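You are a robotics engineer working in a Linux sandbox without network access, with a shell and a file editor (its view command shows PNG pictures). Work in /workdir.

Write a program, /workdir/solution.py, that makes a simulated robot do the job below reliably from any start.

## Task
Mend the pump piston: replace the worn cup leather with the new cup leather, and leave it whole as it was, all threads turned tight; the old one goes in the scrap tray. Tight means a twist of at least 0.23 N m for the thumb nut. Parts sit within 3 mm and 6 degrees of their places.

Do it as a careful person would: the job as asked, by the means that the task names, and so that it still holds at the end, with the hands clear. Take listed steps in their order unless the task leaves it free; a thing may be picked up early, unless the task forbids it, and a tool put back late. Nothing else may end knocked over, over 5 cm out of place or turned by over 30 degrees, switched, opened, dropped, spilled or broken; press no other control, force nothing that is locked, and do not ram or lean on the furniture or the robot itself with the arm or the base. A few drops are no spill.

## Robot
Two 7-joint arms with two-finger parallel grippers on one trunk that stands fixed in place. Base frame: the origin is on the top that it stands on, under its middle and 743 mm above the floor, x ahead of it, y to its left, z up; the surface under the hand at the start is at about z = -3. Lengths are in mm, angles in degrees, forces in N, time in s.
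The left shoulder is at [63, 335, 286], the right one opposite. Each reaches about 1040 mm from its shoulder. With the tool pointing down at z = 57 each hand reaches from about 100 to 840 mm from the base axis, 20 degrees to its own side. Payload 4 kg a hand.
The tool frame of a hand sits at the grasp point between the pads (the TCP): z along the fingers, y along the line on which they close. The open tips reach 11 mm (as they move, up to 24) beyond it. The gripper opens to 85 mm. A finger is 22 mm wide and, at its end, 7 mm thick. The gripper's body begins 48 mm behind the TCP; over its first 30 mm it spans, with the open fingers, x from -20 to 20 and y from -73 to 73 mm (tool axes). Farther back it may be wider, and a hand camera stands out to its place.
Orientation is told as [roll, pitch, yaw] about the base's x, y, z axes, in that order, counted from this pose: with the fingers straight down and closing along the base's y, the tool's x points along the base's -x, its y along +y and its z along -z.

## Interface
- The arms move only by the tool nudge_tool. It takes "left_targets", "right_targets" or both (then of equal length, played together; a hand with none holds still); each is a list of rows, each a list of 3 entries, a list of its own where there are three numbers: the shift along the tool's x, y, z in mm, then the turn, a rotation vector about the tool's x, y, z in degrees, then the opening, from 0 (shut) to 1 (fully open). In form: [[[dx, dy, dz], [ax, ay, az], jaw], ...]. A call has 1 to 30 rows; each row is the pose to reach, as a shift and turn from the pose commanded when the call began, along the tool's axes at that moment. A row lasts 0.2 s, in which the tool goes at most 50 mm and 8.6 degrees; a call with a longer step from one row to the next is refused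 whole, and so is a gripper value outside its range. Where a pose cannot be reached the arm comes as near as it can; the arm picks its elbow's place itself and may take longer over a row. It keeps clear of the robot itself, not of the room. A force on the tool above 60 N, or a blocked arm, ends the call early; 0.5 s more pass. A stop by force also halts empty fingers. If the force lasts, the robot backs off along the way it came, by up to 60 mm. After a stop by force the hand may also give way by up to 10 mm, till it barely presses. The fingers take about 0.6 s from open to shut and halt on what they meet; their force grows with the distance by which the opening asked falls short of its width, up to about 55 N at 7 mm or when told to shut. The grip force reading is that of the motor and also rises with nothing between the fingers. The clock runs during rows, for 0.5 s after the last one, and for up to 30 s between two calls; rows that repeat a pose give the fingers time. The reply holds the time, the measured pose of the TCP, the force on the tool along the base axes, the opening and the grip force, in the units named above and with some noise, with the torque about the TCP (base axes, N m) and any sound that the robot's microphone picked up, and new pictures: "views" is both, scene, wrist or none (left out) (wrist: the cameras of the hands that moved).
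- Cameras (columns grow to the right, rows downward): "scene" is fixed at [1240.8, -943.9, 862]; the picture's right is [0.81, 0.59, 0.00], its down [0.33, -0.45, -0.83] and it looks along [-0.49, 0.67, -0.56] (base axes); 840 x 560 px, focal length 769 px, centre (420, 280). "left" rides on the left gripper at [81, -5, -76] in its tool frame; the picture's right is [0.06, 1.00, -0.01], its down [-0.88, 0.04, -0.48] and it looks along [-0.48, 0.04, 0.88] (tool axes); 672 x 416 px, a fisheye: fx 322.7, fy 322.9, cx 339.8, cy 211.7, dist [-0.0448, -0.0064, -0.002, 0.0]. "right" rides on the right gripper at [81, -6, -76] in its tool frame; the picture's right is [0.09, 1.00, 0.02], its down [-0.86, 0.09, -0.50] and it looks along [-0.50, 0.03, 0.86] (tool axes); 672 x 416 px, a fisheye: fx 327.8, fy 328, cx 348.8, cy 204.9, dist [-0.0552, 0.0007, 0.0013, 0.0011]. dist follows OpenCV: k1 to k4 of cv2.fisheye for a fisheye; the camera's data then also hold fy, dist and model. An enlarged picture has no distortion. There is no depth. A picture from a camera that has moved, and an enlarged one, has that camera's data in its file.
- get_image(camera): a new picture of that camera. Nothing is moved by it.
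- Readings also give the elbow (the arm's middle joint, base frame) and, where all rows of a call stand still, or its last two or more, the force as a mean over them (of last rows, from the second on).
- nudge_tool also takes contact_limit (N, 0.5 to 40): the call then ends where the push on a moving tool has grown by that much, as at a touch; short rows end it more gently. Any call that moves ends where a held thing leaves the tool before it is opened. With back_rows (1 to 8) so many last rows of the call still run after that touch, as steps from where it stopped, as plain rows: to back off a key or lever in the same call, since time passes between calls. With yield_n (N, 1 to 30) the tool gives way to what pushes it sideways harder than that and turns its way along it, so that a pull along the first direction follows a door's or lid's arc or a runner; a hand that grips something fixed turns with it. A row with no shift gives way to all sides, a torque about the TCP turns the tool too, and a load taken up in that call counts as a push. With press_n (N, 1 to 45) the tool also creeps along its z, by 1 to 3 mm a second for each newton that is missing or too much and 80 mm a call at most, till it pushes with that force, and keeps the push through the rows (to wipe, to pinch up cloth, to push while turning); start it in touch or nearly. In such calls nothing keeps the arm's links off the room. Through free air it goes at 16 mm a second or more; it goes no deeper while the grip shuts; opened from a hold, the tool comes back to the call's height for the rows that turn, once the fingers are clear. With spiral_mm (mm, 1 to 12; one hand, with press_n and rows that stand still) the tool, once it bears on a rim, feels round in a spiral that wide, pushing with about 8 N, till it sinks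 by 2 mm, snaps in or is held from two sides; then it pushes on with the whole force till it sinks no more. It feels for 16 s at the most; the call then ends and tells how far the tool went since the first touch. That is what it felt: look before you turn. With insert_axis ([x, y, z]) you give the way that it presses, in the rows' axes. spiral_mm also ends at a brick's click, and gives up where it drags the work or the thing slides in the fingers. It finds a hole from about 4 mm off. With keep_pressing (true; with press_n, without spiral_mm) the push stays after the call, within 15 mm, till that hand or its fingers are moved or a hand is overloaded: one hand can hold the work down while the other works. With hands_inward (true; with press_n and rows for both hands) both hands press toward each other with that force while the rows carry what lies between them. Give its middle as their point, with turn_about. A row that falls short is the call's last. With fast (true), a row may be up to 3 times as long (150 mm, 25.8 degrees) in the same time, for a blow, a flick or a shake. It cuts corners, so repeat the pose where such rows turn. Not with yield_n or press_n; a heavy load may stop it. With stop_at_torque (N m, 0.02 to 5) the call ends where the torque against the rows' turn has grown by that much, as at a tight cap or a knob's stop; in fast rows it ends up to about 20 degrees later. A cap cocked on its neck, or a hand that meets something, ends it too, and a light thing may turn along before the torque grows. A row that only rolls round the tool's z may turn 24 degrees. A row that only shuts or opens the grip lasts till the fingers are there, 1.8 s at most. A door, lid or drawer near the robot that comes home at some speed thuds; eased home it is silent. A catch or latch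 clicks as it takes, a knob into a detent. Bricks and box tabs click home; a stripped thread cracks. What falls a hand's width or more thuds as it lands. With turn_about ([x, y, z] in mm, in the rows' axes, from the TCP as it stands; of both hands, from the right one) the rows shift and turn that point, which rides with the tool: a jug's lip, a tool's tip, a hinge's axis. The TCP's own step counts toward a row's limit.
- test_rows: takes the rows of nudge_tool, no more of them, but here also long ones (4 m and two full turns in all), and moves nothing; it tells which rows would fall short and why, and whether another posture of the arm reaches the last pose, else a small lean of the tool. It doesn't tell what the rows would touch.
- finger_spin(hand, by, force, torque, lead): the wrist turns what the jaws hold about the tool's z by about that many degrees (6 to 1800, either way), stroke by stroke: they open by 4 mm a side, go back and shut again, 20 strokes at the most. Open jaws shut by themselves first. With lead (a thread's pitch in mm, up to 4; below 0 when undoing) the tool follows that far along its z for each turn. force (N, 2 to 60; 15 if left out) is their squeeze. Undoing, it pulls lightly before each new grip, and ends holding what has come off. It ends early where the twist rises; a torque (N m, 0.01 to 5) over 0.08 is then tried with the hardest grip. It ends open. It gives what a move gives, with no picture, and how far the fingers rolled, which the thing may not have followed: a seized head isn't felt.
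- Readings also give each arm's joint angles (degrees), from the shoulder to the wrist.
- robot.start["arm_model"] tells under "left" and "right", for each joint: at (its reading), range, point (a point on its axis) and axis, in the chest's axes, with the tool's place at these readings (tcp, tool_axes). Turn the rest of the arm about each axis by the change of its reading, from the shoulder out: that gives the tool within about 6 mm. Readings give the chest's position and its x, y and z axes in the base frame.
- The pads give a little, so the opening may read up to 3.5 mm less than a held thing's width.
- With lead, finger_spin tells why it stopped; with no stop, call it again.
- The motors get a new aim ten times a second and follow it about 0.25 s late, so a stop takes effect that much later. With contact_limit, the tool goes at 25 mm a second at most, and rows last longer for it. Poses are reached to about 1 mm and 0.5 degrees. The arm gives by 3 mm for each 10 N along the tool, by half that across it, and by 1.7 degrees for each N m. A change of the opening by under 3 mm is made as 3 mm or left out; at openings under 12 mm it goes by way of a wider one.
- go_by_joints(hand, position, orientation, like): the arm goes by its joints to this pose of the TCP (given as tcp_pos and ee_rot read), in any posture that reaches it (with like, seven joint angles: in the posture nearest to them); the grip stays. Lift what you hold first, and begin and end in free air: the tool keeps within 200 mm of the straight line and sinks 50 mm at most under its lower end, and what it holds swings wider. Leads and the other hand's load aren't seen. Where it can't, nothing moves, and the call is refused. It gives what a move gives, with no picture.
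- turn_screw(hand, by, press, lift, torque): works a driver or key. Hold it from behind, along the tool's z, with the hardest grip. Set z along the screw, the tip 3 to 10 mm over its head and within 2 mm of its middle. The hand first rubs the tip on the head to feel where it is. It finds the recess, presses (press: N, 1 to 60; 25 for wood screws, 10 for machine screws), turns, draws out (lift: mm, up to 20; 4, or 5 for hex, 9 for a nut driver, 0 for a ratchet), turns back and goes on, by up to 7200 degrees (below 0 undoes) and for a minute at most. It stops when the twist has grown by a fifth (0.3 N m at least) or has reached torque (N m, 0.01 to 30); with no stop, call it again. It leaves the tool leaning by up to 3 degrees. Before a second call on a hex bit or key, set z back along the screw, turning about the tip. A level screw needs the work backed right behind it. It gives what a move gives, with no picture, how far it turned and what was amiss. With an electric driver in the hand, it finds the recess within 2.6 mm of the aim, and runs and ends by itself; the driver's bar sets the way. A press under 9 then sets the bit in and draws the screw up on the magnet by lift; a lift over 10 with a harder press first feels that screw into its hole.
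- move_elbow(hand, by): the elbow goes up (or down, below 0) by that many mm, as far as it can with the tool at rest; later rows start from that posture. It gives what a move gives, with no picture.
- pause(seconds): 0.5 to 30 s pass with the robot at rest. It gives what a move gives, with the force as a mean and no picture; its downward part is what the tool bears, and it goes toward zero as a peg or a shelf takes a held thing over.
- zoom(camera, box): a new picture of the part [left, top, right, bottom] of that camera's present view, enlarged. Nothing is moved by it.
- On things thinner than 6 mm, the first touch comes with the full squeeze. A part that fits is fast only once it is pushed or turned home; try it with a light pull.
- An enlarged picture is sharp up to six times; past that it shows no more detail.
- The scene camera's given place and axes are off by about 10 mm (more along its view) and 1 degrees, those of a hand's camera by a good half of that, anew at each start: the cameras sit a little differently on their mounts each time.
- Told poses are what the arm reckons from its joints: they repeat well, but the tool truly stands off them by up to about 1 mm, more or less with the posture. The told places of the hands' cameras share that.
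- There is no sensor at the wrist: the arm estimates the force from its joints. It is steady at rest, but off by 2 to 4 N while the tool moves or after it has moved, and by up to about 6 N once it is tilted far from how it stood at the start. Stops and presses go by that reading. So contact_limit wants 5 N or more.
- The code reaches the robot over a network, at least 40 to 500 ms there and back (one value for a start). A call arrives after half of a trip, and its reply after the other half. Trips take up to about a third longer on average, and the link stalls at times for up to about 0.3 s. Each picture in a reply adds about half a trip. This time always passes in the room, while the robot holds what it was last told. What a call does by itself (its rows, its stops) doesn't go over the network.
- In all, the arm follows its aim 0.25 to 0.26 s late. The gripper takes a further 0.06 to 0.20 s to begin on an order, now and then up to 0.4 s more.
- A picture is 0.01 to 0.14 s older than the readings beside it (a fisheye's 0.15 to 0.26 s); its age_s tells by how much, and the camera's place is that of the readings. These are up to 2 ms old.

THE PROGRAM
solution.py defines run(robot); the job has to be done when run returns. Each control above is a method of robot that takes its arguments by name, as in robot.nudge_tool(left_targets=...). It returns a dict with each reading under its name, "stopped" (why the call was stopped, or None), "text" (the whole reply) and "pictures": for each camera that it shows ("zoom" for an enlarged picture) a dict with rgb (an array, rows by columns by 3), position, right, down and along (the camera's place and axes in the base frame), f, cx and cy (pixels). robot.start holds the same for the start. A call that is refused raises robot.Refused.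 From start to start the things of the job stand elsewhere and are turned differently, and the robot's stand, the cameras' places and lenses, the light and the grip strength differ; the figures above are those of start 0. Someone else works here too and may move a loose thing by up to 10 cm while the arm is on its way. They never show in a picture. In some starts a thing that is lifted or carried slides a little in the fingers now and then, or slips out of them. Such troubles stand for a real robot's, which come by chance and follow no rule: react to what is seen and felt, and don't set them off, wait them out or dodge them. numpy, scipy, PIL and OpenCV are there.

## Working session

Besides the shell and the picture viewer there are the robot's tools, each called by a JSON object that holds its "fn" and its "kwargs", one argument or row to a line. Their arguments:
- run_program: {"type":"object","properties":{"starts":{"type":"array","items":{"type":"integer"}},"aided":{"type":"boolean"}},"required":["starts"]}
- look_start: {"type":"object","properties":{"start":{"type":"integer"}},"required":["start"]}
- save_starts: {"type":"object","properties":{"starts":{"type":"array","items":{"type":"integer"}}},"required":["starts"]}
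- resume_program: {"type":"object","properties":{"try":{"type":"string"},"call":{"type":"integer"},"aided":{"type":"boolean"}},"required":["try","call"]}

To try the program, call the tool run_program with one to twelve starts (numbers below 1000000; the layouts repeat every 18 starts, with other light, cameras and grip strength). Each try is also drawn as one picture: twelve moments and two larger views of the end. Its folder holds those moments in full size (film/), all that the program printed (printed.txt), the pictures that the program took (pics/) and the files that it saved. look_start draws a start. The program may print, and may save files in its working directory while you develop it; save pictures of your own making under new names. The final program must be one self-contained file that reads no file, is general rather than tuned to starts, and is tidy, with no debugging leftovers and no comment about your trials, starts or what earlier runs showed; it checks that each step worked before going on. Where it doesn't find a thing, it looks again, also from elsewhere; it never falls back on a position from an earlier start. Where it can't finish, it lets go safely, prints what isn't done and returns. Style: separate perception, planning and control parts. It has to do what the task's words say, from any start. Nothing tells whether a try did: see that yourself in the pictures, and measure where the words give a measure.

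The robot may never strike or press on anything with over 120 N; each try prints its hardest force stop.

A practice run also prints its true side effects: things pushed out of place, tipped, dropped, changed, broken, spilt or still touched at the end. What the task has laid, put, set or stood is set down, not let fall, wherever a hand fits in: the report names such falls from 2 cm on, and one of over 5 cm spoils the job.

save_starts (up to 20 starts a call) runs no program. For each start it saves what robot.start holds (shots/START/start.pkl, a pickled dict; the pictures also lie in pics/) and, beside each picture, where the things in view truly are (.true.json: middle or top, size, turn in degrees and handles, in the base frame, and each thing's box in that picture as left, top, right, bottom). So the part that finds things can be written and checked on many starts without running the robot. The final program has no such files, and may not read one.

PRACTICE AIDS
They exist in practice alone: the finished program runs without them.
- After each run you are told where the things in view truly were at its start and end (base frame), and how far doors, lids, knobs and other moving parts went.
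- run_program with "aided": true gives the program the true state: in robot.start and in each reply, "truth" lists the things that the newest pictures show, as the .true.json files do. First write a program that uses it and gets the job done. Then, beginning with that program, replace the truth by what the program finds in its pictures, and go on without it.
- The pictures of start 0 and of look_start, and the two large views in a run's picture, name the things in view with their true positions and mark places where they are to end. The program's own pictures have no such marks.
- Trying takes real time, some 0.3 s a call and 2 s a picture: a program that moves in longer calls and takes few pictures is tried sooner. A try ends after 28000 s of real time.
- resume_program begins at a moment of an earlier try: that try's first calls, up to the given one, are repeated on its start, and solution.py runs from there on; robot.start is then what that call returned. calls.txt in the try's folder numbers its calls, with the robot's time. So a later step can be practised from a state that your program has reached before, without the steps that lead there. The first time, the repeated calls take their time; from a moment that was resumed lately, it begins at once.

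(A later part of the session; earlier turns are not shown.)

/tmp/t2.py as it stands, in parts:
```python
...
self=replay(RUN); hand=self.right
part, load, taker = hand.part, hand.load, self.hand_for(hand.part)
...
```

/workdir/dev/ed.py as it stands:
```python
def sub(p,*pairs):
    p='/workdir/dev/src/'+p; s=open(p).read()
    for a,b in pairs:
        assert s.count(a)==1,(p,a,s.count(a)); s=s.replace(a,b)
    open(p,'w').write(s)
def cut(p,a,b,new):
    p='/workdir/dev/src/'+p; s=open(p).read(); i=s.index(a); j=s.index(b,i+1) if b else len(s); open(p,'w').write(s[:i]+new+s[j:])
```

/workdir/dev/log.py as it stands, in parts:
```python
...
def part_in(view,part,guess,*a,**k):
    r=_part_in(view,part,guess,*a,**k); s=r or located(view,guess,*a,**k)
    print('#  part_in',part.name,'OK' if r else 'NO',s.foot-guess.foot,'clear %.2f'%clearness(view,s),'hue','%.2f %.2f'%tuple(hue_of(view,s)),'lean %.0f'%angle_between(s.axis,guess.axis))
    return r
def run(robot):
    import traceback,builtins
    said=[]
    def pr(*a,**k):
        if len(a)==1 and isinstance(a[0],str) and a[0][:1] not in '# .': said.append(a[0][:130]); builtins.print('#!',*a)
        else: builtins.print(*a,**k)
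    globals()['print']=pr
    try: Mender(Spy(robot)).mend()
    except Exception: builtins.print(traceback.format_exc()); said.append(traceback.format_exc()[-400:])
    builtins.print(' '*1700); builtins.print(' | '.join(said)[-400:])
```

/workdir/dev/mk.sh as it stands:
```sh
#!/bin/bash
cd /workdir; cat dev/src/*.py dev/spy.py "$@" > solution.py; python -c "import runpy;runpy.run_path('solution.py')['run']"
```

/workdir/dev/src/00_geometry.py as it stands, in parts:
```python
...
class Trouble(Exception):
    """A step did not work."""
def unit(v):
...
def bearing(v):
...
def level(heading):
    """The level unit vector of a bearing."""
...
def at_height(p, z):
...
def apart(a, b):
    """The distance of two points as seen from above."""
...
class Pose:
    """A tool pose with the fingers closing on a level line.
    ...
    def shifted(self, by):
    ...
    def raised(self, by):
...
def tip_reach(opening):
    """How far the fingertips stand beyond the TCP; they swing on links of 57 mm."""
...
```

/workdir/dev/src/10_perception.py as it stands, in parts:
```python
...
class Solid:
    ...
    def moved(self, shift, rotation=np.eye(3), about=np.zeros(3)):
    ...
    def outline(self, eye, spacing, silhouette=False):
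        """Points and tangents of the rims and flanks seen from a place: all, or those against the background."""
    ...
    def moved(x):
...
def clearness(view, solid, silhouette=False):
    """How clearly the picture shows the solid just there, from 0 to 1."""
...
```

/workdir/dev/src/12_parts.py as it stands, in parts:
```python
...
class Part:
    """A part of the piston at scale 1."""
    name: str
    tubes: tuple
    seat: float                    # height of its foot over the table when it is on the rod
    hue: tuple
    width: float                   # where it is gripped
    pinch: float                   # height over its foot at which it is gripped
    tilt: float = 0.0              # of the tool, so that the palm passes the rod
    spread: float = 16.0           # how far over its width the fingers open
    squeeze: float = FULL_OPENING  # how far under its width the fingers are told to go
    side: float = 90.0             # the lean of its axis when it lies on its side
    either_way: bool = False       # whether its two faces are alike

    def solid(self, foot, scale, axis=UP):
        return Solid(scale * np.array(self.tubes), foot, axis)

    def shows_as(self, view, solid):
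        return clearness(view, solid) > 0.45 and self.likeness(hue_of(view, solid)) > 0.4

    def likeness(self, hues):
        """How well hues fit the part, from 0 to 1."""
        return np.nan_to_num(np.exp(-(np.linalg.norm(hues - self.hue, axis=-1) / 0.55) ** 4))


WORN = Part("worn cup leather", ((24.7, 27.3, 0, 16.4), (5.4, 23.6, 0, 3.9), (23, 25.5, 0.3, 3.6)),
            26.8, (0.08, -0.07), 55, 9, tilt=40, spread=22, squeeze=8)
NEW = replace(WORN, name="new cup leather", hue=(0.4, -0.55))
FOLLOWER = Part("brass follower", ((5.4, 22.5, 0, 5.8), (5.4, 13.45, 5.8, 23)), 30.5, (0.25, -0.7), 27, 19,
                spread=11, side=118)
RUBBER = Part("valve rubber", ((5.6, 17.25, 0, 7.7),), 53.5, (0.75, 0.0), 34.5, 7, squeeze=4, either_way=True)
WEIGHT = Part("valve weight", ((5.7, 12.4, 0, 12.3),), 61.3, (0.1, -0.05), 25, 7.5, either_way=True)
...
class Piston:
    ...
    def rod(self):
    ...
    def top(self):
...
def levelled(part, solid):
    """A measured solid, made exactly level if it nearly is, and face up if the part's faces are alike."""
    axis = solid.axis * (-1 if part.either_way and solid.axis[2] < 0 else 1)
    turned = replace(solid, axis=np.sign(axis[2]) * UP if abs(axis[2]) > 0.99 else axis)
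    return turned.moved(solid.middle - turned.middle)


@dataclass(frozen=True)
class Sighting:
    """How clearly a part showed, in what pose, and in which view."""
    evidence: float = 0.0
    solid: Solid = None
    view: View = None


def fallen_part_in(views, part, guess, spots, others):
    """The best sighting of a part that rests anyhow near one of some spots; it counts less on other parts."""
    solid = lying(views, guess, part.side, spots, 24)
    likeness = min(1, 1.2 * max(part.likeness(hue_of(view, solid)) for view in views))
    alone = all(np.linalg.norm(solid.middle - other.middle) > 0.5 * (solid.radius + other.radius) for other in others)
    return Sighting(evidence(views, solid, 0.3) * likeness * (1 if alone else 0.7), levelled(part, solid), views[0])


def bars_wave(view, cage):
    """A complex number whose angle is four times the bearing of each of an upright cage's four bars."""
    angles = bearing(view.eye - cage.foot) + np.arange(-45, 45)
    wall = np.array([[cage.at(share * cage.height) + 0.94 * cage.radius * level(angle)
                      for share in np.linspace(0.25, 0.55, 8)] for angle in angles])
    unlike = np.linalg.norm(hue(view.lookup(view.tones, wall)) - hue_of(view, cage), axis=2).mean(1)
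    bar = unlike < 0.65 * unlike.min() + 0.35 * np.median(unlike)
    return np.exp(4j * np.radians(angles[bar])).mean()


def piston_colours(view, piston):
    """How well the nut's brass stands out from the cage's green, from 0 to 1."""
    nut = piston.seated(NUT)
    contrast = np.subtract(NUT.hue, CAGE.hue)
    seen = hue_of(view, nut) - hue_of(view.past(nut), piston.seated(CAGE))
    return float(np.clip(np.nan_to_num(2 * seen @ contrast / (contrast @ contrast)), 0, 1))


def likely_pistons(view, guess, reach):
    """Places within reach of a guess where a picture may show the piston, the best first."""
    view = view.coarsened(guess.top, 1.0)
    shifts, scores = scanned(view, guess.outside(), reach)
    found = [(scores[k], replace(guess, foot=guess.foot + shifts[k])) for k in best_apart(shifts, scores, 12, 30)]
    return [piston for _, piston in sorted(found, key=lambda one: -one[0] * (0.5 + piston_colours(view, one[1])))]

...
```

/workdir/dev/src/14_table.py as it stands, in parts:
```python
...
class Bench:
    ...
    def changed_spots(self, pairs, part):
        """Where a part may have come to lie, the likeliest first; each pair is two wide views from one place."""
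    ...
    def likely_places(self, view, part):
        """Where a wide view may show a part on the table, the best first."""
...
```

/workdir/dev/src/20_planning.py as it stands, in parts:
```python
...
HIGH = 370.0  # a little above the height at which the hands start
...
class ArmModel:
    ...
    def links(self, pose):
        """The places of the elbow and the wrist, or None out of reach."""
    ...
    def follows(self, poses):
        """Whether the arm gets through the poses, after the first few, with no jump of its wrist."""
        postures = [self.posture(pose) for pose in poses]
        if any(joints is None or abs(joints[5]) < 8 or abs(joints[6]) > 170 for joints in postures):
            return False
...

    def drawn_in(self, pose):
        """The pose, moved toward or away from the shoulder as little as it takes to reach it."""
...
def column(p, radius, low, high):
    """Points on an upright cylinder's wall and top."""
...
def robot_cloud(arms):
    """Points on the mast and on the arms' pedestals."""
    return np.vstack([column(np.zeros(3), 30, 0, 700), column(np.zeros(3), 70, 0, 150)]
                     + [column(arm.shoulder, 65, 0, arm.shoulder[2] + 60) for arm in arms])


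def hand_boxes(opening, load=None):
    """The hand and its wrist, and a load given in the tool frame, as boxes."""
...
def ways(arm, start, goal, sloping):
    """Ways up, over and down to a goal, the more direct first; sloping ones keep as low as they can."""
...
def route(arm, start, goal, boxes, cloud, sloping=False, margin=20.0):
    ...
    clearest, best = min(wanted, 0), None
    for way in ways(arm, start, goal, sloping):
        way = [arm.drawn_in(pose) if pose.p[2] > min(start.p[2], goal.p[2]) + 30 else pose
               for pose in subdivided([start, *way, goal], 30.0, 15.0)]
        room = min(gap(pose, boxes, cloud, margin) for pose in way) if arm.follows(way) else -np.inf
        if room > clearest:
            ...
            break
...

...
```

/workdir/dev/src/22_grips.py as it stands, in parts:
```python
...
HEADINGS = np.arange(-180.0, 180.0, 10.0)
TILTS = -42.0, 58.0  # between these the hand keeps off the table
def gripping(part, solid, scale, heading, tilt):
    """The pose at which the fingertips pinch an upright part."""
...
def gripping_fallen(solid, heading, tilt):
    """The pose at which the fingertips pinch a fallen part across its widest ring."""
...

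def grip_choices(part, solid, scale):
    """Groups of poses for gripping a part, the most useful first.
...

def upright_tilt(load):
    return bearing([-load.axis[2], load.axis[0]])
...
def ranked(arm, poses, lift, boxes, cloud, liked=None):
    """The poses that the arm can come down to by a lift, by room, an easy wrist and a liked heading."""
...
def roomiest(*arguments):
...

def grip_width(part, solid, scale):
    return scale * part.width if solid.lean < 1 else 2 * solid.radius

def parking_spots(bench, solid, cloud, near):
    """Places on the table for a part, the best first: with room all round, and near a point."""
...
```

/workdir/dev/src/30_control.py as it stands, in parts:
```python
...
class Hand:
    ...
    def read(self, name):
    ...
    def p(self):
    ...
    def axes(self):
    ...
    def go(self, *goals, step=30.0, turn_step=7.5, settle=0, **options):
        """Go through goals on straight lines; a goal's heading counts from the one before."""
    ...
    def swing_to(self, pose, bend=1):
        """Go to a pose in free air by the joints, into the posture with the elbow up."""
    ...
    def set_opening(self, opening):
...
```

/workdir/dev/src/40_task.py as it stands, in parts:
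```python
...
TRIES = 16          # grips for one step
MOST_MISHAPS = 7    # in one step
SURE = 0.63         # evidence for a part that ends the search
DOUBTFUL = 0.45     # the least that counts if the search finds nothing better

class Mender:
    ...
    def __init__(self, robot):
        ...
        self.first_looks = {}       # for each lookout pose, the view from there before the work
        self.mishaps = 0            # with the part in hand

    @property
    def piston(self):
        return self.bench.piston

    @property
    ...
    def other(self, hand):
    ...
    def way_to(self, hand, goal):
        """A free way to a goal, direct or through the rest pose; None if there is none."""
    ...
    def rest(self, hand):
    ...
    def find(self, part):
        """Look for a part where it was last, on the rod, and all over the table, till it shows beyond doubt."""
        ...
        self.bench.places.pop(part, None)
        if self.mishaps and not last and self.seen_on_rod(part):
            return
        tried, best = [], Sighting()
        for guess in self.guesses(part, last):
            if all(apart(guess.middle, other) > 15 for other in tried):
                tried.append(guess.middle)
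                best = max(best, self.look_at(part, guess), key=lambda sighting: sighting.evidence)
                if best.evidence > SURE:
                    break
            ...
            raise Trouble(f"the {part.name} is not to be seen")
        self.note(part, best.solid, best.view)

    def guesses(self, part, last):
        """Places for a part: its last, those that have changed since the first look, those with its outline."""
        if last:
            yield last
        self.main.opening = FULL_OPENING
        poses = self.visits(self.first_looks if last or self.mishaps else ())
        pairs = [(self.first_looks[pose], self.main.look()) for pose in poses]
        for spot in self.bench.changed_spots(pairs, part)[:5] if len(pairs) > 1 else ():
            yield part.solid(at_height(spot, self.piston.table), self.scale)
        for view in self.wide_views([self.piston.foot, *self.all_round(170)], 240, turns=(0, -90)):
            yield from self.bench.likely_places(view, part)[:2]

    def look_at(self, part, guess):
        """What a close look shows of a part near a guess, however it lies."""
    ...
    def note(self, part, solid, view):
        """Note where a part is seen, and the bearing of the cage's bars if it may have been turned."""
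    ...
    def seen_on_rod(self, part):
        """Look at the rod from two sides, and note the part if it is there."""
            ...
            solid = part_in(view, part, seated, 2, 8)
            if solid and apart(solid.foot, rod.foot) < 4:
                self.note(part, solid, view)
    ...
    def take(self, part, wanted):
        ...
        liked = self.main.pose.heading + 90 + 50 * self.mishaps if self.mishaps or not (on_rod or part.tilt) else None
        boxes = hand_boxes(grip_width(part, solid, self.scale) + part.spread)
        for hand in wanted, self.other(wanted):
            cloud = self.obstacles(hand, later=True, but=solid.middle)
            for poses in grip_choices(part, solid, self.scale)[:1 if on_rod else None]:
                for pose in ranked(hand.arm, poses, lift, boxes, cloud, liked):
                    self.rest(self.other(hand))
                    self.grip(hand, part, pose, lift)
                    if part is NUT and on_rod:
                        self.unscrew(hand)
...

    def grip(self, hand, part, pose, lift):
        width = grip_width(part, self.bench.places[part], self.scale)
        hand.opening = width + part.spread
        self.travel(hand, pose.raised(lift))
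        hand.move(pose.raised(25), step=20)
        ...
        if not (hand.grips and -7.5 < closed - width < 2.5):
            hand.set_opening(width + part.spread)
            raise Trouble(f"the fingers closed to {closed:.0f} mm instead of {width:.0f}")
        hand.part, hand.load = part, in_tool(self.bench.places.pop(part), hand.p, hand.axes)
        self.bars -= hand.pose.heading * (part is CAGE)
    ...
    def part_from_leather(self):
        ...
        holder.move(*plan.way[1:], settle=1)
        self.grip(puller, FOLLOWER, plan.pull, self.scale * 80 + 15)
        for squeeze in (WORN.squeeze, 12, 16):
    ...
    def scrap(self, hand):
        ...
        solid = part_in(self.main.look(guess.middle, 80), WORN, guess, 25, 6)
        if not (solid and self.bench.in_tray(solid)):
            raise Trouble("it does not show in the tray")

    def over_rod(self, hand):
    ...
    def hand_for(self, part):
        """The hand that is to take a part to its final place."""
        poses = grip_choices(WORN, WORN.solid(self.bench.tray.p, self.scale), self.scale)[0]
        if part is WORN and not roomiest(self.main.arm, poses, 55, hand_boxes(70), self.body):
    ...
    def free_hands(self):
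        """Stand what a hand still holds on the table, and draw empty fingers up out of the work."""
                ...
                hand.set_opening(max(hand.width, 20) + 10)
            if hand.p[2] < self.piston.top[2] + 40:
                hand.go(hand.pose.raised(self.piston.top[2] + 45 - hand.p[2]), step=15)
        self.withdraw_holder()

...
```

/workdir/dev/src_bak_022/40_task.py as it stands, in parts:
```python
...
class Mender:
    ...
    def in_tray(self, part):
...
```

```bash
cd /workdir && grep -h -B1 '#< seen_on_rod.*True' runs/02[134]*/printed.txt | grep part_in | awk '{print}' | sed -E 's/#  part_in //; s/hue.*//; s/ +/ /g' | sort | awk '{printf "%s | ", $0}' | sed -E 's/(valve|brass|thumb|cup leather|OK|clear) //g'; cat > /tmp/e.py <<'EOF'
exec(open('dev/ed.py').read())
cut('22_grips.py','def grip_choices(','def upright_tilt(','''@dataclass(frozen=True)
class Grips:
    """Poses for gripping a part, how wide it is there, and how far the fingers open for it."""
    poses: list
    width: float
    opening: float


def upright_grips(part, solid, scale, tilt):
    poses = [gripping(part, solid, scale, heading, tilt) for heading in HEADINGS]
    return Grips(poses, scale * part.width, scale * part.width + part.spread)


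def grip_choices(part, solid, scale):
    """Groups of grips for a part, the most useful first.

    A fallen part is righted by tilting the hand about the line on which its fingers close, from
    upside down by way of its side. The later groups only serve to carry a part to a better place;
    the last takes it by its faces, for when it has rolled up against something.
    """
    if solid.lean < 1:
        return [upright_grips(part, solid, scale, tilt) for tilt in (part.tilt, 20, 40 - part.tilt, -25, 55)]
    toward, width = bearing(solid.axis), 2 * solid.radius
    swing = solid.lean - part.side * (solid.lean > part.side + 12)
    senses = HEADINGS if solid.lean > 179 else (0, 180) if part.either_way and solid.lean > 80 else (0,)
    groups = []
    for spare in 0, 18 * (solid.lean <= part.side + 12):
        ahead = np.clip(TILTS[1] - 8 - swing + spare, TILTS[0], 0)
        back = np.clip(TILTS[0] + 2 + swing - spare, 0, TILTS[1])
        groups.append([(toward + sense + turned, tilt) for sense in senses for turned, tilt in ((0, ahead), (180, back))])
    for askew, tilts in itertools.product((0.1, 0.45), ((0, -20, 25), (-40, 50))):
        headings = [heading for heading in toward + HEADINGS if abs(solid.axis @ level(heading + 90)) < askew]
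        groups.append(itertools.product(headings, tilts))
    choices = [Grips([gripping_fallen(solid, *grip) for grip in group], width, width + 16) for group in groups]
    if abs(solid.axis[2]) < 0.55:
        poses = [Pose(solid.middle + aside * level(toward + 90), toward + turned, tilt)
                 for aside, turned, tilt in itertools.product((0, -8, 8), (-90, 90), (0, -20, 25, 45))]
        choices.append(Grips([pose.shifted((3 - tip_reach(solid.height)) * pose.axes[:, 2]) for pose in poses],
                             solid.height, solid.height + 24))
    return choices


def in_tool(part, solid, p, axes):
    """A gripped part in the tool frame; the fingers centre it and turn it square."""
    load = solid.moved(-p, axes.T, p)
    axis = unit(load.axis * ([0, 1, 0] if abs(load.axis[1]) > 0.7 else [1, 0, 1]))
    square = replace(load, axis=-axis if part.either_way and axis[2] > 0 else axis)
    return square.moved(load.middle * [1, 0, 1] - square.middle)


''')
cut('22_grips.py','def grip_width(','def parking_spots(','')
sub('20_planning.py',
('column(np.zeros(3), 70, 0, 150)','column(np.zeros(3), 48, 0, 110)'),
('''    for way in ways(arm, start, goal, sloping):
        way = [arm.drawn_in(pose) if pose.p[2] > min(start.p[2], goal.p[2]) + 30 else pose
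''','''    low = min(start.p[2], goal.p[2]) + 30
    for way in ways(arm, start, goal, sloping):
        way = [pose if pose.p[2] < low and arm.links(pose) else arm.drawn_in(pose)
'''),
('gets through the poses, after the first few, with','gets through the poses with'))
sub('12_parts.py',('tilt=40, spread=22, squeeze=8)','tilt=40, spread=22, squeeze=8, either_way=True)'),
('hue=(0.4, -0.55))','hue=(0.4, -0.55), either_way=False)'),('squeeze=4, either','squeeze=5, either'),
('# whether its two faces are alike','# whether it may end with either face up'),
("and face up if the part's faces are alike","and face up if either face will do"))
sub('40_task.py',
('''        boxes = hand_boxes(grip_width(part, solid, self.scale) + part.spread)
        for hand in wanted''','''        for hand in wanted'''),
('''            for poses in grip_choices(part, solid, self.scale)[:1 if on_rod else None]:
                for pose in ranked(hand.arm, poses, lift, boxes, cloud, liked):
                    self.rest(self.other(hand))
                    self.grip(hand, part, pose, lift)
''','''            for grips in grip_choices(part, solid, self.scale)[:1 if on_rod else None]:
                for pose in ranked(hand.arm, grips.poses, lift, hand_boxes(grips.opening), cloud, liked):
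                    self.rest(self.other(hand))
                    self.grip(hand, part, grips, pose, lift)
'''),
('''    def grip(self, hand, part, pose, lift):
        width = grip_width(part, self.bench.places[part], self.scale)
        hand.opening = width + part.spread
''','''    def grip(self, hand, part, grips, pose, lift):
        hand.opening, width = grips.opening, grips.width
'''),
('hand.set_opening(width + part.spread)','hand.set_opening(grips.opening)'),
('in_tool(self.bench','in_tool(part, self.bench'),
('self.grip(puller, FOLLOWER, plan.pull, self.scale * 80 + 15)','''grips = upright_grips(FOLLOWER, self.bench.places[FOLLOWER], self.scale, 0)
        self.grip(puller, FOLLOWER, grips, plan.pull, self.scale * 80 + 15)'''),
('''                boxes = hand_boxes(grip_width(part, solid, self.scale) + part.spread)
                grips = sum(grip_choices(part, solid, self.scale)[:easy], [])
                if roomiest(taker.arm, grips, 60, boxes, later) and self.way_to(hand, pose.raised(25)):
''','''                free = (roomiest(taker.arm, grips.poses, 60, hand_boxes(grips.opening), later)
                        for grips in grip_choices(part, solid, self.scale)[:easy])
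                if any(free) and self.way_to(hand, pose.raised(25)):
'''),
('grip_choices(WORN, WORN.solid(self.bench.tray.p, self.scale), self.scale)[0]','upright_grips(WORN, WORN.solid(self.bench.tray.p, self.scale), self.scale, WORN.tilt).poses'),
('''        self.mishaps = 0
        for _ in range(TRIES):
            try:
                if self.mishaps:
                    self.free_hands()
''','''        self.mishaps = dealt_with = 0
        for _ in range(TRIES):
            try:
                if self.mishaps > dealt_with:
                    self.free_hands()
                    dealt_with = self.mishaps
'''),
('''            if hand.p[2] < self.piston.top[2] + 40:
                hand.go(hand.pose.raised(self.piston.top[2] + 45 - hand.p[2]), step=15)
''','''            clear = self.piston.top[2] + 45 if apart(hand.p, self.piston.foot) < 30 else self.piston.table + 75
            if hand.p[2] < clear:
                hand.go(hand.pose.raised(clear - hand.p[2]), step=15)
            if not self.way_to(hand, hand.arm.rest):
                hand.go(hand.arm.drawn_in(Pose(at_height(hand.p, HIGH), hand.pose.heading)), contact_limit=12)
                hand.swing_to(hand.arm.rest)
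'''),
('SURE = 0.63','SURE = 0.68'),('DOUBTFUL = 0.45','DOUBTFUL = 0.55'),
('''        for guess in self.guesses(part, last):
            if all(apart(guess.middle, other) > 15 for other in tried):
                tried.append(guess.middle)
                best = max(best, self.look_at(part, guess), key=lambda sighting: sighting.evidence)
''','''        for guess, credit in self.guesses(part, last):
            if credit or all(apart(guess.middle, other) > 15 for other in tried):
                tried.append(guess.middle)
                seen = self.look_at(part, guess)
                if seen.evidence + credit > best.evidence:
                    best = replace(seen, evidence=seen.evidence + credit)
'''),
('''        """Places for a part: its last, those that have changed since the first look, those with its outline."""
        if last:
            yield last
''','''        """Places for a part, each with the credit it earns: its last, those that have changed, those of its outline."""
        if last:
            yield last, 0.05
'''),
('''        for spot in self.bench.changed_spots(pairs, part)[:5] if len(pairs) > 1 else ():
            yield part.solid(at_height(spot, self.piston.table), self.scale)
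''','''        spots = self.bench.changed_spots(pairs, part) if len(pairs) > 1 else ()
        for spot, credit in zip(spots, (0.15, 0.08, 0.05, 0.05, 0.05)):
            yield part.solid(at_height(spot, self.piston.table), self.scale), credit
'''),
('''            yield from self.bench.likely_places(view, part)[:2]
''','''            for guess in self.bench.likely_places(view, part)[:2]:
                yield guess, 0.0
'''),
('if solid and apart(solid.foot, rod.foot) < 4:','if solid and apart(solid.foot, rod.foot) < 4 and clearness(view, solid) > 0.58:'))
EOF
python /tmp/e.py; dev/mk.sh dev/log.py
```

```text
follower [ 0. 0.1 -0.9] 0.77  | follower [ 0.3 0.3 -0.4] 0.84  | follower [-0.4 0.8 -4.9] 0.50  | follower [-0.4 1.2 -5.5] 0.51  | follower [-0.6 0.5 -4.6] 0.50  | follower [0.5 0.4 0.1] 0.76  | follower [0.8 0.2 1.8] 0.74  | new [ 0.2 -0.2 -0.5] 0.85  | new [ 0.4 -0.2 0.2] 0.84  | new [ 0.6 -0.1 0.5] 0.90  | new [0.2 0.4 0.3] 0.87  | new [0.5 0.3 0.2] 0.89  | nut [ 0.1 0.1 -2.1] 0.82  | nut [0.4 0.5 8.4] 0.80  | cage [ 0.1 0.2 -0.2] 0.78  | cage [ 0.9 0.1 -0.4] 0.79  | cage [0.6 0.3 0.2] 0.77  | rubber [ 0.1 -0.9 -0.2] 0.83  | rubber [ 0.3 -0.3 -0. ] 0.86  | rubber [ 0.4 0.2 -0.1] 0.84  | rubber [-0.7 0.3 -0. ] 0.83  | weight [-0.1 0.4 -0.6] 0.91  | weight [-0.5 0.2 0. ] 0.88  | weight [0. 0.3 0. ] 0.91  | weight [0.4 0.6 0.3] 0.91  | worn [-0.7 -0.3 0.1] 0.77  | 
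```

```bash
cd /workdir && cat > /tmp/e.py <<'EOF'
exec(open('dev/ed.py').read())
sub('40_task.py',
('''        if not (solid and self.bench.in_tray(solid)):
            raise Trouble("it does not show in the tray")
''','''        if not self.bench.in_tray(solid or self.find(WORN)):
            raise Trouble("it does not lie in the tray")
'''),
('''        if self.mishaps and not last and self.seen_on_rod(part):
            return
''','''        if self.mishaps and not last and self.seen_on_rod(part):
            return self.bench.places[part]
'''),
('''        self.note(part, best.solid, best.view)
''','''        self.note(part, best.solid, best.view)
        return best.solid
'''))
EOF
python /tmp/e.py; sed -i "s/' '\*1700/' '*2200/" dev/log.py; dev/mk.sh dev/log.py
```

```text
(no output)
```

{"fn": "run_program", "kwargs": {
  "starts": [18,19,20,21,22,23,24,26,27,29,30,31],
  "aided": true
}}

```text
start 18: the program ran to its end; ended at 925 s after 374 calls; force stops 0; side effects: none; picture: runs/025_start18/film.png
truly, at the start (base frame, mm): new cup leather middle [551.0, 51.0, 5.0], turned -109.0 degrees; brass follower middle [589.0, -119.0, 39.0], turned -5.0 degrees; valve rubber middle [589.0, -119.0, 54.0], turned -5.0 degrees; valve weight middle [589.0, -119.0, 64.0], turned -5.0 degrees; valve cage middle [589.0, -119.0, 62.0], turned -5.0 degrees; thumb nut middle [589.0, -119.0, 99.0], turned -5.0 degrees; worn cup leather middle [589.0, -119.0, 32.0], turned -5.0 degrees; scrap tray top [878.0, -144.0, 0.0], turned 3.0 degrees; pump piston leaflet middle [517.0, 223.0, 139.0], turned -7.0 degrees; firebrick middle [342.0, -280.0, 8.0], turned -23.0 degrees
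truly, at the end (base frame, mm): new cup leather middle [590.0, -118.0, 32.0], turned -118.0 degrees; brass follower middle [589.0, -118.0, 39.0], turned -121.0 degrees; valve rubber middle [589.0, -118.0, 54.0], turned 88.0 degrees; valve weight middle [589.0, -118.0, 64.0], turned 130.0 degrees; valve cage middle [589.0, -118.0, 62.0], turned -97.0 degrees; thumb nut middle [589.0, -119.0, 99.0], turned 89.0 degrees; worn cup leather middle [880.0, -144.0, 9.0], turned -56.0 degrees; scrap tray top [878.0, -144.0, 0.0], turned 3.0 degrees; pump piston leaflet middle [517.0, 223.0, 139.0], turned -7.0 degrees; firebrick middle [342.0, -280.0, 8.0], turned -23.0 degrees
 cpu 46
  nudge_ 919.5 1106 r [589.2, -118.8, 150.8] [-0.1, 0.1, -158.3] F [-2.5, 1.7, 0.0] T 0.01 w 60.9 0.0 j [18, 43, -7, 72, 5, 65, -4]  
  nudge_ 925.4 1110 r [495.1, -446.0, 370.6] [0.0, -0.1, 165.3] F [-1.5, 2.1, 0.84] T -0.13 w 60.9 0.1 j [-13, 19, 4, 72, -1, 90, 1]  
                                                                                                                                                                                                                                                                                                                                                                                                                                                                                                                                                                                                                                                                                                                                                                                                                                                                                                                                                                                                                                                                                                                                                                                                                                                                                                                                                                                                                                                                                                 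                                                                                                                                                                                                                                                                                                                                                                                                                                                                                                                                                                                                                                                                                                                                                                                       
The piston is mended.

start 19: the program ran to its end; ended at 948 s after 371 calls; force stops 0; side effects: none; picture: runs/025_start19/film.png
truly, at the start (base frame, mm): new cup leather middle [456.0, -209.0, 0.0], turned -123.0 degrees; brass follower middle [498.0, -113.0, 35.0], turned -6.0 degrees; valve rubber middle [498.0, -113.0, 51.0], turned -6.0 degrees; valve weight middle [498.0, -113.0, 62.0], turned -6.0 degrees; valve cage middle [498.0, -113.0, 60.0], turned -6.0 degrees; thumb nut middle [498.0, -113.0, 100.0], turned 100.0 degrees; worn cup leather middle [498.0, -113.0, 28.0], turned -6.0 degrees; scrap tray top [800.0, -106.0, -5.0], turned 3.0 degrees; pump piston leaflet middle [493.0, 215.0, 131.0], turned -17.0 degrees; firebrick middle [341.0, -296.0, 2.0], turned -49.0 degrees; scrap tray middle [800.0, -106.0, 4.0], turned 3.0 degrees
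truly, at the end (base frame, mm): new cup leather middle [498.0, -113.0, 28.0], turned -143.0 degrees; brass follower middle [498.0, -113.0, 35.0], turned 67.0 degrees; valve rubber middle [499.0, -113.0, 51.0], turned 76.0 degrees; valve weight middle [499.0, -113.0, 62.0], turned 83.0 degrees; valve cage middle [499.0, -113.0, 60.0], turned -142.0 degrees; thumb nut middle [498.0, -113.0, 98.0], turned 93.0 degrees; worn cup leather middle [802.0, -106.0, 4.0], turned -44.0 degrees; scrap tray top [800.0, -106.0, -5.0], turned 3.0 degrees; pump piston leaflet middle [493.0, 215.0, 131.0], turned -17.0 degrees; firebrick middle [341.0, -296.0, 2.0], turned -49.0 degrees
ree_hands  call 370 cpu 62
  nudge_ 948.0 1109 r [494.5, -446.3, 370.5] [-0.2, 0.1, 165.0] F [-0.47, 0.09, 0.21] T 0.29 w 64.0 0.0 j [-10, 19, 7, 72, -2, 89, 2]  
                                                                                                                                                                                                                                                                                                                                                                                                                                                                                                                                                                                                                                                                                                                                                                                                                                                                                                                                                                                                                                                                                                                                                                                                                                                                                                                                                                                                                                                                                                                                                                                                                   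                                                                                                                                                                                                                                                                                                                                                                                                                                                                                                                                                                                                                                                                     
valve weight: the valve weight slipped out of the fingers | thumb nut: the thumb nut slipped out of the fingers | The piston is mended.

start 20: the program ran to its end; ended at 826 s after 323 calls; force stops 0; side effects: none; picture: runs/025_start20/film.png
truly, at the start (base frame, mm): new cup leather middle [596.0, 9.0, 3.0], turned 48.0 degrees; brass follower middle [557.0, -72.0, 40.0], turned 6.0 degrees; valve rubber middle [557.0, -72.0, 56.0], turned 6.0 degrees; valve weight middle [557.0, -72.0, 67.0], turned 6.0 degrees; valve cage middle [557.0, -72.0, 64.0], turned 6.0 degrees; thumb nut middle [557.0, -72.0, 106.0], turned 31.0 degrees; worn cup leather middle [557.0, -72.0, 32.0], turned 6.0 degrees; scrap tray top [842.0, -25.0, -1.0], turned -3.0 degrees; firebrick middle [406.0, -310.0, 6.0], turned 43.0 degrees; pump piston leaflet middle [473.0, 214.0, 125.0], turned 2.0 degrees
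truly, at the end (base frame, mm): new cup leather middle [557.0, -72.0, 32.0], turned 79.0 degrees; brass follower middle [557.0, -72.0, 39.0], turned 70.0 degrees; valve rubber middle [558.0, -72.0, 56.0], turned -94.0 degrees; valve weight middle [557.0, -72.0, 67.0], turned 7.0 degrees; valve cage middle [557.0, -72.0, 64.0], turned -82.0 degrees; thumb nut middle [557.0, -72.0, 103.0], turned 78.0 degrees; worn cup leather middle [845.0, -24.0, 7.0], turned -44.0 degrees; scrap tray top [842.0, -25.0, -1.0], turned -3.0 degrees; pump piston leaflet middle [473.0, 214.0, 125.0], turned 2.0 degrees; firebrick middle [406.0, -310.0, 6.0], turned 43.0 degrees; tallow crock middle [774.0, 399.0, 26.0], turned -2.0 degrees
 321 cpu 34
  nudge_ 819.2 972 r [556.7, -72.2, 155.6] [-0.2, -0.1, -152.6] F [2.4, 0.2, -1.7] T 0.2 w 63.7 0.0 j [21, 42, -12, 74, 8, 65, -6]  
  nudge_ 825.6 976 r [493.5, -445.4, 370.8] [0.1, 0.0, 165.0] F [1.27, 0.46, -0.6] T 0.02 w 63.7 0.0 j [-14, 19, 1, 72, 0, 89, 0]  
                                                                                                                                                                                                                                                                                                                                                                                                                                                                                                                                                                                                                                                                                                                                                                                                                                                                                                                                                                                                                                                                                                                                                                                                                                                                                                                                                                                                                                              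                                                                                                                                                                                                                                                                                                                                                                                                                                                                                                                                                                                                                                                                                                                                                                                                                                          
The piston is mended.

start 21: the program ran to its end; ended at 992 s after 362 calls; force stops 0; side effects: none; picture: runs/025_start21/film.png
truly, at the start (base frame, mm): new cup leather middle [456.0, 5.0, 3.0], turned -131.0 degrees; brass follower middle [348.0, -98.0, 40.0], turned -5.0 degrees; valve rubber middle [348.0, -98.0, 57.0], turned -5.0 degrees; valve weight middle [348.0, -98.0, 68.0], turned -5.0 degrees; valve cage middle [348.0, -98.0, 66.0], turned -5.0 degrees; thumb nut middle [348.0, -98.0, 106.0], turned -5.0 degrees; worn cup leather middle [348.0, -98.0, 32.0], turned -5.0 degrees; scrap tray top [591.0, -106.0, -2.0], turned -82.0 degrees; pump piston leaflet middle [386.0, 212.0, 125.0], turned 12.0 degrees; firebrick middle [209.0, -239.0, 5.0], turned 32.0 degrees; scrap tray middle [591.0, -106.0, 8.0], turned -82.0 degrees
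truly, at the end (base frame, mm): new cup leather middle [348.0, -98.0, 32.0], turned -141.0 degrees; brass follower middle [348.0, -98.0, 40.0], turned -133.0 degrees; valve rubber middle [348.0, -98.0, 57.0], turned 5.0 degrees; valve weight middle [348.0, -99.0, 68.0], turned 105.0 degrees; valve cage middle [348.0, -98.0, 66.0], turned 85.0 degrees; thumb nut middle [348.0, -98.0, 106.0], turned -35.0 degrees; worn cup leather middle [593.0, -105.0, 7.0], turned 175.0 degrees; scrap tray top [591.0, -106.0, -2.0], turned -82.0 degrees; pump piston leaflet middle [386.0, 212.0, 125.0], turned 12.0 degrees; tallow crock middle [656.0, 362.0, 24.0], turned -33.0 degrees; pump barrel middle [808.0, 330.0, 75.0], turned 40.0 degrees
, -141.2] F [-0.5, -0.8, 0.2] T 0.08 w 64.8 0.0 j [44, 19, 8, 114, -4, 47, 4]  
  nudge_ 991.7 1175 r [496.2, -446.5, 369.6] [0.1, 0.0, 165.3] F [0.08, 0.06, -0.41] T 0.12 w 64.8 0.1 j [6, 20, 32, 73, -10, 90, 10]  
                                                                                                                                                                                                                                                                                                                                                                                                                                                                                                                                                                                                                                                                                                                                                                                                                                                                                                                                                                                                                                                                                                                                                                                                                                                                                                                                                                                                                                                                                                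                                                                                                                                                                                                                                                                                                                                                                                                                                                                                                                                                                                                                                                                                                                                                                                        
new cup leather: the fingers closed to 52 mm instead of 60 | The piston is mended.

start 22: the program ran to its end; ended at 896 s after 341 calls; force stops 0; side effects: none; picture: runs/025_start22/film.png
truly, at the start (base frame, mm): new cup leather middle [571.0, -133.0, 4.0], turned 28.0 degrees; brass follower middle [434.0, -141.0, 38.0], turned 1.0 degrees; valve rubber middle [434.0, -141.0, 53.0], turned 1.0 degrees; valve weight middle [434.0, -141.0, 63.0], turned 1.0 degrees; valve cage middle [434.0, -141.0, 62.0], turned 1.0 degrees; thumb nut middle [434.0, -141.0, 99.0], turned -143.0 degrees; worn cup leather middle [434.0, -141.0, 31.0], turned 1.0 degrees; scrap tray top [745.0, -93.0, 0.0], turned 17.0 degrees; pump piston leaflet middle [409.0, 114.0, 131.0], turned -1.0 degrees; tallow crock middle [693.0, 252.0, 28.0], turned 53.0 degrees; firebrick middle [211.0, -367.0, 7.0], turned 50.0 degrees; scrap tray middle [745.0, -93.0, 9.0], turned 17.0 degrees
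truly, at the end (base frame, mm): new cup leather middle [435.0, -141.0, 31.0], turned 49.0 degrees; brass follower middle [435.0, -141.0, 38.0], turned -139.0 degrees; valve rubber middle [435.0, -141.0, 53.0], turned -59.0 degrees; valve weight middle [434.0, -141.0, 63.0], turned -69.0 degrees; valve cage middle [435.0, -141.0, 61.0], turned 2.0 degrees; thumb nut middle [434.0, -141.0, 98.0], turned 11.0 degrees; worn cup leather middle [746.0, -94.0, 8.0], turned -29.0 degrees; scrap tray top [745.0, -93.0, 0.0], turned 17.0 degrees; pump piston leaflet middle [409.0, 114.0, 131.0], turned -1.0 degrees; tallow crock middle [693.0, 252.0, 28.0], turned 53.0 degrees
 38
  nudge_ 890.4 1056 r [434.4, -141.1, 150.0] [-0.1, -0.2, -153.1] F [0.6, 0.5, 0.5] T 0.13 w 61.2 0.0 j [18, 26, -12, 105, 7, 50, -6]  
  nudge_ 896.4 1059 r [494.4, -446.7, 369.9] [-0.1, -0.2, 165.0] F [0.53, 1.02, -0.8] T -0.03 w 61.2 0.0 j [-12, 19, 5, 72, -2, 89, 2]  
                                                                                                                                                                                                                                                                                                                                                                                                                                                                                                                                                                                                                                                                                                                                                                                                                                                                                                                                                                                                                                                                                                                                                                                                                                                                                                                                                                                                                                                                                                   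                                                                                                                                                                                                                                                                                                                                                                                                                                                                                                                                                                                                                                                                                                                                                                                     
The piston is mended.

start 23: the program ran to its end; ended at 733 s after 318 calls; force stops 0; side effects: none; picture: runs/025_start23/film.png
truly, at the start (base frame, mm): new cup leather middle [405.0, -192.0, 3.0], turned 134.0 degrees; brass follower middle [427.0, -72.0, 37.0], turned 0.0 degrees; valve rubber middle [427.0, -72.0, 52.0], turned 0.0 degrees; valve weight middle [427.0, -72.0, 62.0], turned 0.0 degrees; valve cage middle [427.0, -72.0, 60.0], turned 0.0 degrees; thumb nut middle [427.0, -72.0, 97.0], turned -7.0 degrees; worn cup leather middle [427.0, -72.0, 30.0], turned 0.0 degrees; scrap tray top [719.0, -41.0, -1.0], turned 6.0 degrees; firebrick middle [258.0, -299.0, 6.0], turned 29.0 degrees; pump piston leaflet middle [408.0, 273.0, 136.0], turned 1.0 degrees; scrap tray middle [719.0, -41.0, 7.0], turned 6.0 degrees
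truly, at the end (base frame, mm): new cup leather middle [427.0, -71.0, 30.0], turned -14.0 degrees; brass follower middle [427.0, -71.0, 37.0], turned -105.0 degrees; valve rubber middle [427.0, -71.0, 52.0], turned 110.0 degrees; valve weight middle [427.0, -71.0, 62.0], turned -92.0 degrees; valve cage middle [426.0, -72.0, 60.0], turned -90.0 degrees; thumb nut middle [427.0, -72.0, 96.0], turned 156.0 degrees; worn cup leather middle [718.0, -41.0, 7.0], turned -47.0 degrees; scrap tray top [719.0, -41.0, -1.0], turned 6.0 degrees; pump piston leaflet middle [408.0, 273.0, 136.0], turned 1.0 degrees; tallow crock middle [783.0, 373.0, 26.0], turned 18.0 degrees
44.7] F [0.6, 0.0, 1.1] T -0.02 w 60.3 0.0 j [29, 29, -9, 100, 5, 51, -5]  ['right hand out of reach, approached as far as the arm can: row 1']
  nudge_ 732.8 900 r [495.8, -445.3, 370.6] [0.1, 0.0, 165.1] F [0.37, 0.14, 1.18] T 0.03 w 60.3 0.1 j [-8, 19, 10, 72, -3, 89, 3]  
                                                                                                                                                                                                                                                                                                                                                                                                                                                                                                                                                                                                                                                                                                                                                                                                                                                                                                                                                                                                                                                                                                                                                                                                                                                                                                                                                                                                                                                                                                      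                                                                                                                                                                                                                                                                                                                                                                                                                                                                                                                                                                                                                                                                                                                                                                                  
The piston is mended.

start 24: the program ran to its end; ended at 1004 s after 365 calls; force stops 0; side effects: none; picture: runs/025_start24/film.png
truly, at the start (base frame, mm): new cup leather middle [337.0, 26.0, 5.0], turned -64.0 degrees; brass follower middle [440.0, -13.0, 42.0], turned 6.0 degrees; valve rubber middle [440.0, -13.0, 59.0], turned 6.0 degrees; valve weight middle [440.0, -13.0, 70.0], turned 6.0 degrees; valve cage middle [440.0, -13.0, 68.0], turned 6.0 degrees; thumb nut middle [440.0, -13.0, 109.0], turned 157.0 degrees; worn cup leather middle [440.0, -13.0, 34.0], turned 6.0 degrees; scrap tray top [586.0, 77.0, 0.0], turned -131.0 degrees; pump piston leaflet middle [358.0, 234.0, 122.0], turned 5.0 degrees; firebrick middle [302.0, -274.0, 7.0], turned 56.0 degrees; scrap tray middle [586.0, 77.0, 9.0], turned -131.0 degrees
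truly, at the end (base frame, mm): new cup leather middle [440.0, -13.0, 34.0], turned 86.0 degrees; brass follower middle [441.0, -13.0, 42.0], turned 82.0 degrees; valve rubber middle [441.0, -13.0, 59.0], turned -29.0 degrees; valve weight middle [440.0, -13.0, 70.0], turned -85.0 degrees; valve cage middle [441.0, -13.0, 68.0], turned 95.0 degrees; thumb nut middle [440.0, -13.0, 108.0], turned -167.0 degrees; worn cup leather middle [586.0, 80.0, 9.0], turned -49.0 degrees; scrap tray top [586.0, 77.0, 0.0], turned -131.0 degrees; pump piston leaflet middle [358.0, 234.0, 122.0], turned 5.0 degrees; tallow crock middle [653.0, 402.0, 26.0], turned 25.0 degrees; pump barrel middle [802.0, 475.0, 75.0], turned -31.0 degrees; firebrick middle [302.0, -274.0, 7.0], turned 56.0 degrees
89, 12, 59, -10]  
  nudge_ 1003.6 1134 r [495.0, -446.3, 370.0] [0.1, -0.1, 165.3] F [-0.04, 1.78, -1.14] T 0.1 w 64.7 0.1 j [-14, 19, 1, 72, 0, 89, 1]  
                                                                                                                                                                                                                                                                                                                                                                                                                                                                                                                                                                                                                                                                                                                                                                                                                                                                                                                                                                                                                                                                                                                                                                                                                                                                                                                                                                                                                                                                                                       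                                                                                                                                                                                                                                                                                                                                                                                                                                                                                                                                                                                                                                                                                                                                                                                 
thumb nut: the thumb nut slipped out of the fingers | worn cup leather: the worn cup leather slipped out of the fingers | The piston is mended.

start 26: the program ran to its end; ended at 850 s after 336 calls; force stops 0; side effects: none; picture: runs/025_start26/film.png
truly, at the start (base frame, mm): new cup leather middle [652.0, -162.0, 1.0], turned -54.0 degrees; brass follower middle [566.0, -57.0, 36.0], turned 1.0 degrees; valve rubber middle [566.0, -57.0, 52.0], turned 1.0 degrees; valve weight middle [566.0, -57.0, 62.0], turned 1.0 degrees; valve cage middle [566.0, -57.0, 60.0], turned 1.0 degrees; thumb nut middle [566.0, -57.0, 98.0], turned 148.0 degrees; worn cup leather middle [566.0, -57.0, 28.0], turned 1.0 degrees; scrap tray top [845.0, -15.0, -4.0], turned 9.0 degrees; pump piston leaflet middle [457.0, 180.0, 121.0], turned 11.0 degrees; firebrick middle [399.0, -280.0, 3.0], turned 23.0 degrees
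truly, at the end (base frame, mm): new cup leather middle [566.0, -57.0, 28.0], turned 156.0 degrees; brass follower middle [566.0, -57.0, 36.0], turned -94.0 degrees; valve rubber middle [567.0, -57.0, 52.0], turned -78.0 degrees; valve weight middle [566.0, -57.0, 62.0], turned -79.0 degrees; valve cage middle [566.0, -57.0, 60.0], turned -90.0 degrees; thumb nut middle [566.0, -57.0, 98.0], turned 4.0 degrees; worn cup leather middle [846.0, -13.0, 5.0], turned -60.0 degrees; scrap tray top [845.0, -15.0, -4.0], turned 9.0 degrees; pump piston leaflet middle [457.0, 180.0, 121.0], turned 11.0 degrees; firebrick middle [399.0, -280.0, 3.0], turned 23.0 degrees
4.0 tilt 0/0 [-0.3  0.1 -0.6]
#! The piston is mended.
#> free_hands  call 335 cpu 50
  nudge_ 849.9 1002 r [494.9, -446.9, 369.3] [-0.1, 0.2, 165.2] F [1.48, -2.15, 0.38] T 0.19 w 61.5 0.1 j [-18, 19, -4, 72, 1, 89, -1]  
                                                                                                                                                                                                                                                                                                                                                                                                                                                                                                                                                                                                                                                                                                                                                                                                                                                                                                                                                                                                                                                                                                                                                                                                                                                                                                                                                                                                                                                                                                                                                                 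                                                                                                                                                                                                                                                                                                                                                                                                                                                                                                                                                                                                                                                                                                                       
thumb nut: the fingers closed to 0 mm instead of 32 | The piston is mended.

start 27: the program ran to its end; ended at 786 s after 331 calls; force stops 0; side effects: none; picture: runs/025_start27/film.png
truly, at the start (base frame, mm): new cup leather middle [545.0, -238.0, 6.0], turned 89.0 degrees; brass follower middle [556.0, -128.0, 41.0], turned 4.0 degrees; valve rubber middle [556.0, -128.0, 57.0], turned 4.0 degrees; valve weight middle [556.0, -128.0, 67.0], turned 4.0 degrees; valve cage middle [556.0, -128.0, 65.0], turned 4.0 degrees; thumb nut middle [556.0, -128.0, 103.0], turned 123.0 degrees; worn cup leather middle [556.0, -128.0, 34.0], turned 4.0 degrees; scrap tray top [777.0, -82.0, 2.0], turned -37.0 degrees; pump piston leaflet middle [488.0, 177.0, 126.0], turned -10.0 degrees; firebrick middle [347.0, -353.0, 9.0], turned 46.0 degrees; scrap tray middle [777.0, -82.0, 11.0], turned -37.0 degrees
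truly, at the end (base frame, mm): new cup leather middle [555.0, -128.0, 34.0], turned 49.0 degrees; brass follower middle [556.0, -128.0, 41.0], turned -17.0 degrees; valve rubber middle [555.0, -128.0, 57.0], turned 105.0 degrees; valve weight middle [556.0, -128.0, 67.0], turned 85.0 degrees; valve cage middle [556.0, -128.0, 65.0], turned 94.0 degrees; thumb nut middle [556.0, -128.0, 103.0], turned 97.0 degrees; worn cup leather middle [778.0, -81.0, 10.0], turned -45.0 degrees; scrap tray top [778.0, -82.0, 2.0], turned -37.0 degrees; pump piston leaflet middle [488.0, 177.0, 126.0], turned -10.0 degrees; firebrick middle [347.0, -353.0, 9.0], turned 46.0 degrees; tallow crock middle [777.0, 348.0, 30.0], turned -9.0 degrees
ue [ 555.5 -127.6   95.4] err [-0.5  0.4 -0.3] yaw 97.0 tilt 0/0 [ 0.2  0.2 -0.2]
#! The piston is mended.
#> free_hands  call 330 cpu 49
  nudge_ 785.4 1000 r [494.0, -445.7, 370.3] [-0.1, 0.1, 165.0] F [-0.44, -1.38, -0.11] T 0.01 w 62.0 0.1 j [-21, 19, -9, 72, 3, 89, -2]  
                                                                                                                                                                                                                                                                                                                                                                                                                                                                                                                                                                                                                                                                                                                                                                                                                                                                                                                                                                                                                                                                                                                                                                                                                                                                                                                                                                                                                                    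                                                                                                                                                                                                                                                                                                                                                                                                                                                                                                                                                                                                                                                                                                                                                                                                                                                    
The piston is mended.

start 29: the program ran to its end; ended at 884 s after 327 calls; force stops 0; side effects: none; picture: runs/025_start29/film.png
truly, at the start (base frame, mm): new cup leather middle [430.0, -105.0, -1.0], turned 87.0 degrees; brass follower middle [464.0, -9.0, 32.0], turned 6.0 degrees; valve rubber middle [464.0, -9.0, 47.0], turned 6.0 degrees; valve weight middle [464.0, -9.0, 57.0], turned 6.0 degrees; valve cage middle [464.0, -9.0, 55.0], turned 6.0 degrees; thumb nut middle [464.0, -9.0, 92.0], turned 68.0 degrees; worn cup leather middle [464.0, -9.0, 25.0], turned 6.0 degrees; scrap tray top [736.0, 32.0, -5.0], turned 13.0 degrees; pump piston leaflet middle [424.0, 297.0, 117.0], turned 19.0 degrees; firebrick middle [301.0, -171.0, 2.0], turned -7.0 degrees; scrap tray middle [736.0, 32.0, 3.0], turned 13.0 degrees
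truly, at the end (base frame, mm): new cup leather middle [464.0, -9.0, 25.0], turned -92.0 degrees; brass follower middle [464.0, -9.0, 32.0], turned 99.0 degrees; valve rubber middle [465.0, -9.0, 47.0], turned -94.0 degrees; valve weight middle [464.0, -9.0, 57.0], turned 95.0 degrees; valve cage middle [464.0, -9.0, 55.0], turned -84.0 degrees; thumb nut middle [464.0, -9.0, 90.0], turned 49.0 degrees; worn cup leather middle [736.0, 31.0, 3.0], turned -33.0 degrees; scrap tray top [737.0, 32.0, -5.0], turned 13.0 degrees; pump piston leaflet middle [424.0, 297.0, 117.0], turned 19.0 degrees; tallow crock middle [750.0, 436.0, 21.0], turned -8.0 degrees
5
  nudge_ 877.1 1034 r [463.1, -9.6, 141.6] [0.0, -0.2, -141.4] F [-0.5, -1.0, 1.4] T -0.08 w 59.8 0.1 j [28, 38, -16, 86, 12, 58, -9]  
  nudge_ 884.0 1038 r [494.2, -446.9, 369.1] [-0.1, 0.2, 164.9] F [-0.09, -0.21, -0.51] T -0.04 w 59.8 0.0 j [-14, 18, 2, 73, -1, 89, 1]  
                                                                                                                                                                                                                                                                                                                                                                                                                                                                                                                                                                                                                                                                                                                                                                                                                                                                                                                                                                                                                                                                                                                                                                                                                                                                                                                                                                                                                                                                                                                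                                                                                                                                                                                                                                                                                                                                                                                                                                                                                                                                                                                                                                                                                                                                                                        
The piston is mended.

start 30: the program ran to its end; ended at 811 s after 331 calls; force stops 0; side effects: none; picture: runs/025_start30/film.png
truly, at the start (base frame, mm): new cup leather middle [633.0, -147.0, 8.0], turned -161.0 degrees; brass follower middle [583.0, -35.0, 44.0], turned 4.0 degrees; valve rubber middle [583.0, -35.0, 60.0], turned 4.0 degrees; valve weight middle [583.0, -35.0, 70.0], turned 4.0 degrees; valve cage middle [583.0, -35.0, 68.0], turned 4.0 degrees; thumb nut middle [583.0, -35.0, 107.0], turned 169.0 degrees; worn cup leather middle [583.0, -35.0, 36.0], turned 4.0 degrees; scrap tray top [896.0, 30.0, 4.0], turned -10.0 degrees; pump piston leaflet middle [391.0, 187.0, 129.0], turned 14.0 degrees; firebrick middle [386.0, -284.0, 11.0], turned -14.0 degrees
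truly, at the end (base frame, mm): new cup leather middle [583.0, -34.0, 36.0], turned 50.0 degrees; brass follower middle [583.0, -34.0, 44.0], turned 104.0 degrees; valve rubber middle [583.0, -35.0, 60.0], turned -76.0 degrees; valve weight middle [583.0, -34.0, 70.0], turned 4.0 degrees; valve cage middle [583.0, -35.0, 68.0], turned 94.0 degrees; thumb nut middle [583.0, -35.0, 106.0], turned 168.0 degrees; worn cup leather middle [899.0, 32.0, 13.0], turned -66.0 degrees; scrap tray top [896.0, 30.0, 4.0], turned -10.0 degrees; pump piston leaflet middle [391.0, 187.0, 129.0], turned 14.0 degrees; firebrick middle [386.0, -284.0, 11.0], turned -14.0 degrees
t True [583.  -35.1  98.6] err [ 0.  -0.1  0.1] yaw 168.0 tilt 0/0 [-0.1 -0.4 -0.6]
#! The piston is mended.
#> free_hands  call 330 cpu 32
  nudge_ 810.5 995 r [494.7, -446.5, 370.2] [0.0, 0.2, 165.1] F [-0.79, -0.89, -1.67] T -0.13 w 63.6 0.0 j [-13, 19, 3, 72, -1, 89, 1]  
                                                                                                                                                                                                                                                                                                                                                                                                                                                                                                                                                                                                                                                                                                                                                                                                                                                                                                                                                                                                                                                                                                                                                                                                                                                                                                                                                                                                                                                                                                          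                                                                                                                                                                                                                                                                                                                                                                                                                                                                                                                                                                                                                                                                                                                                                                              
The piston is mended.

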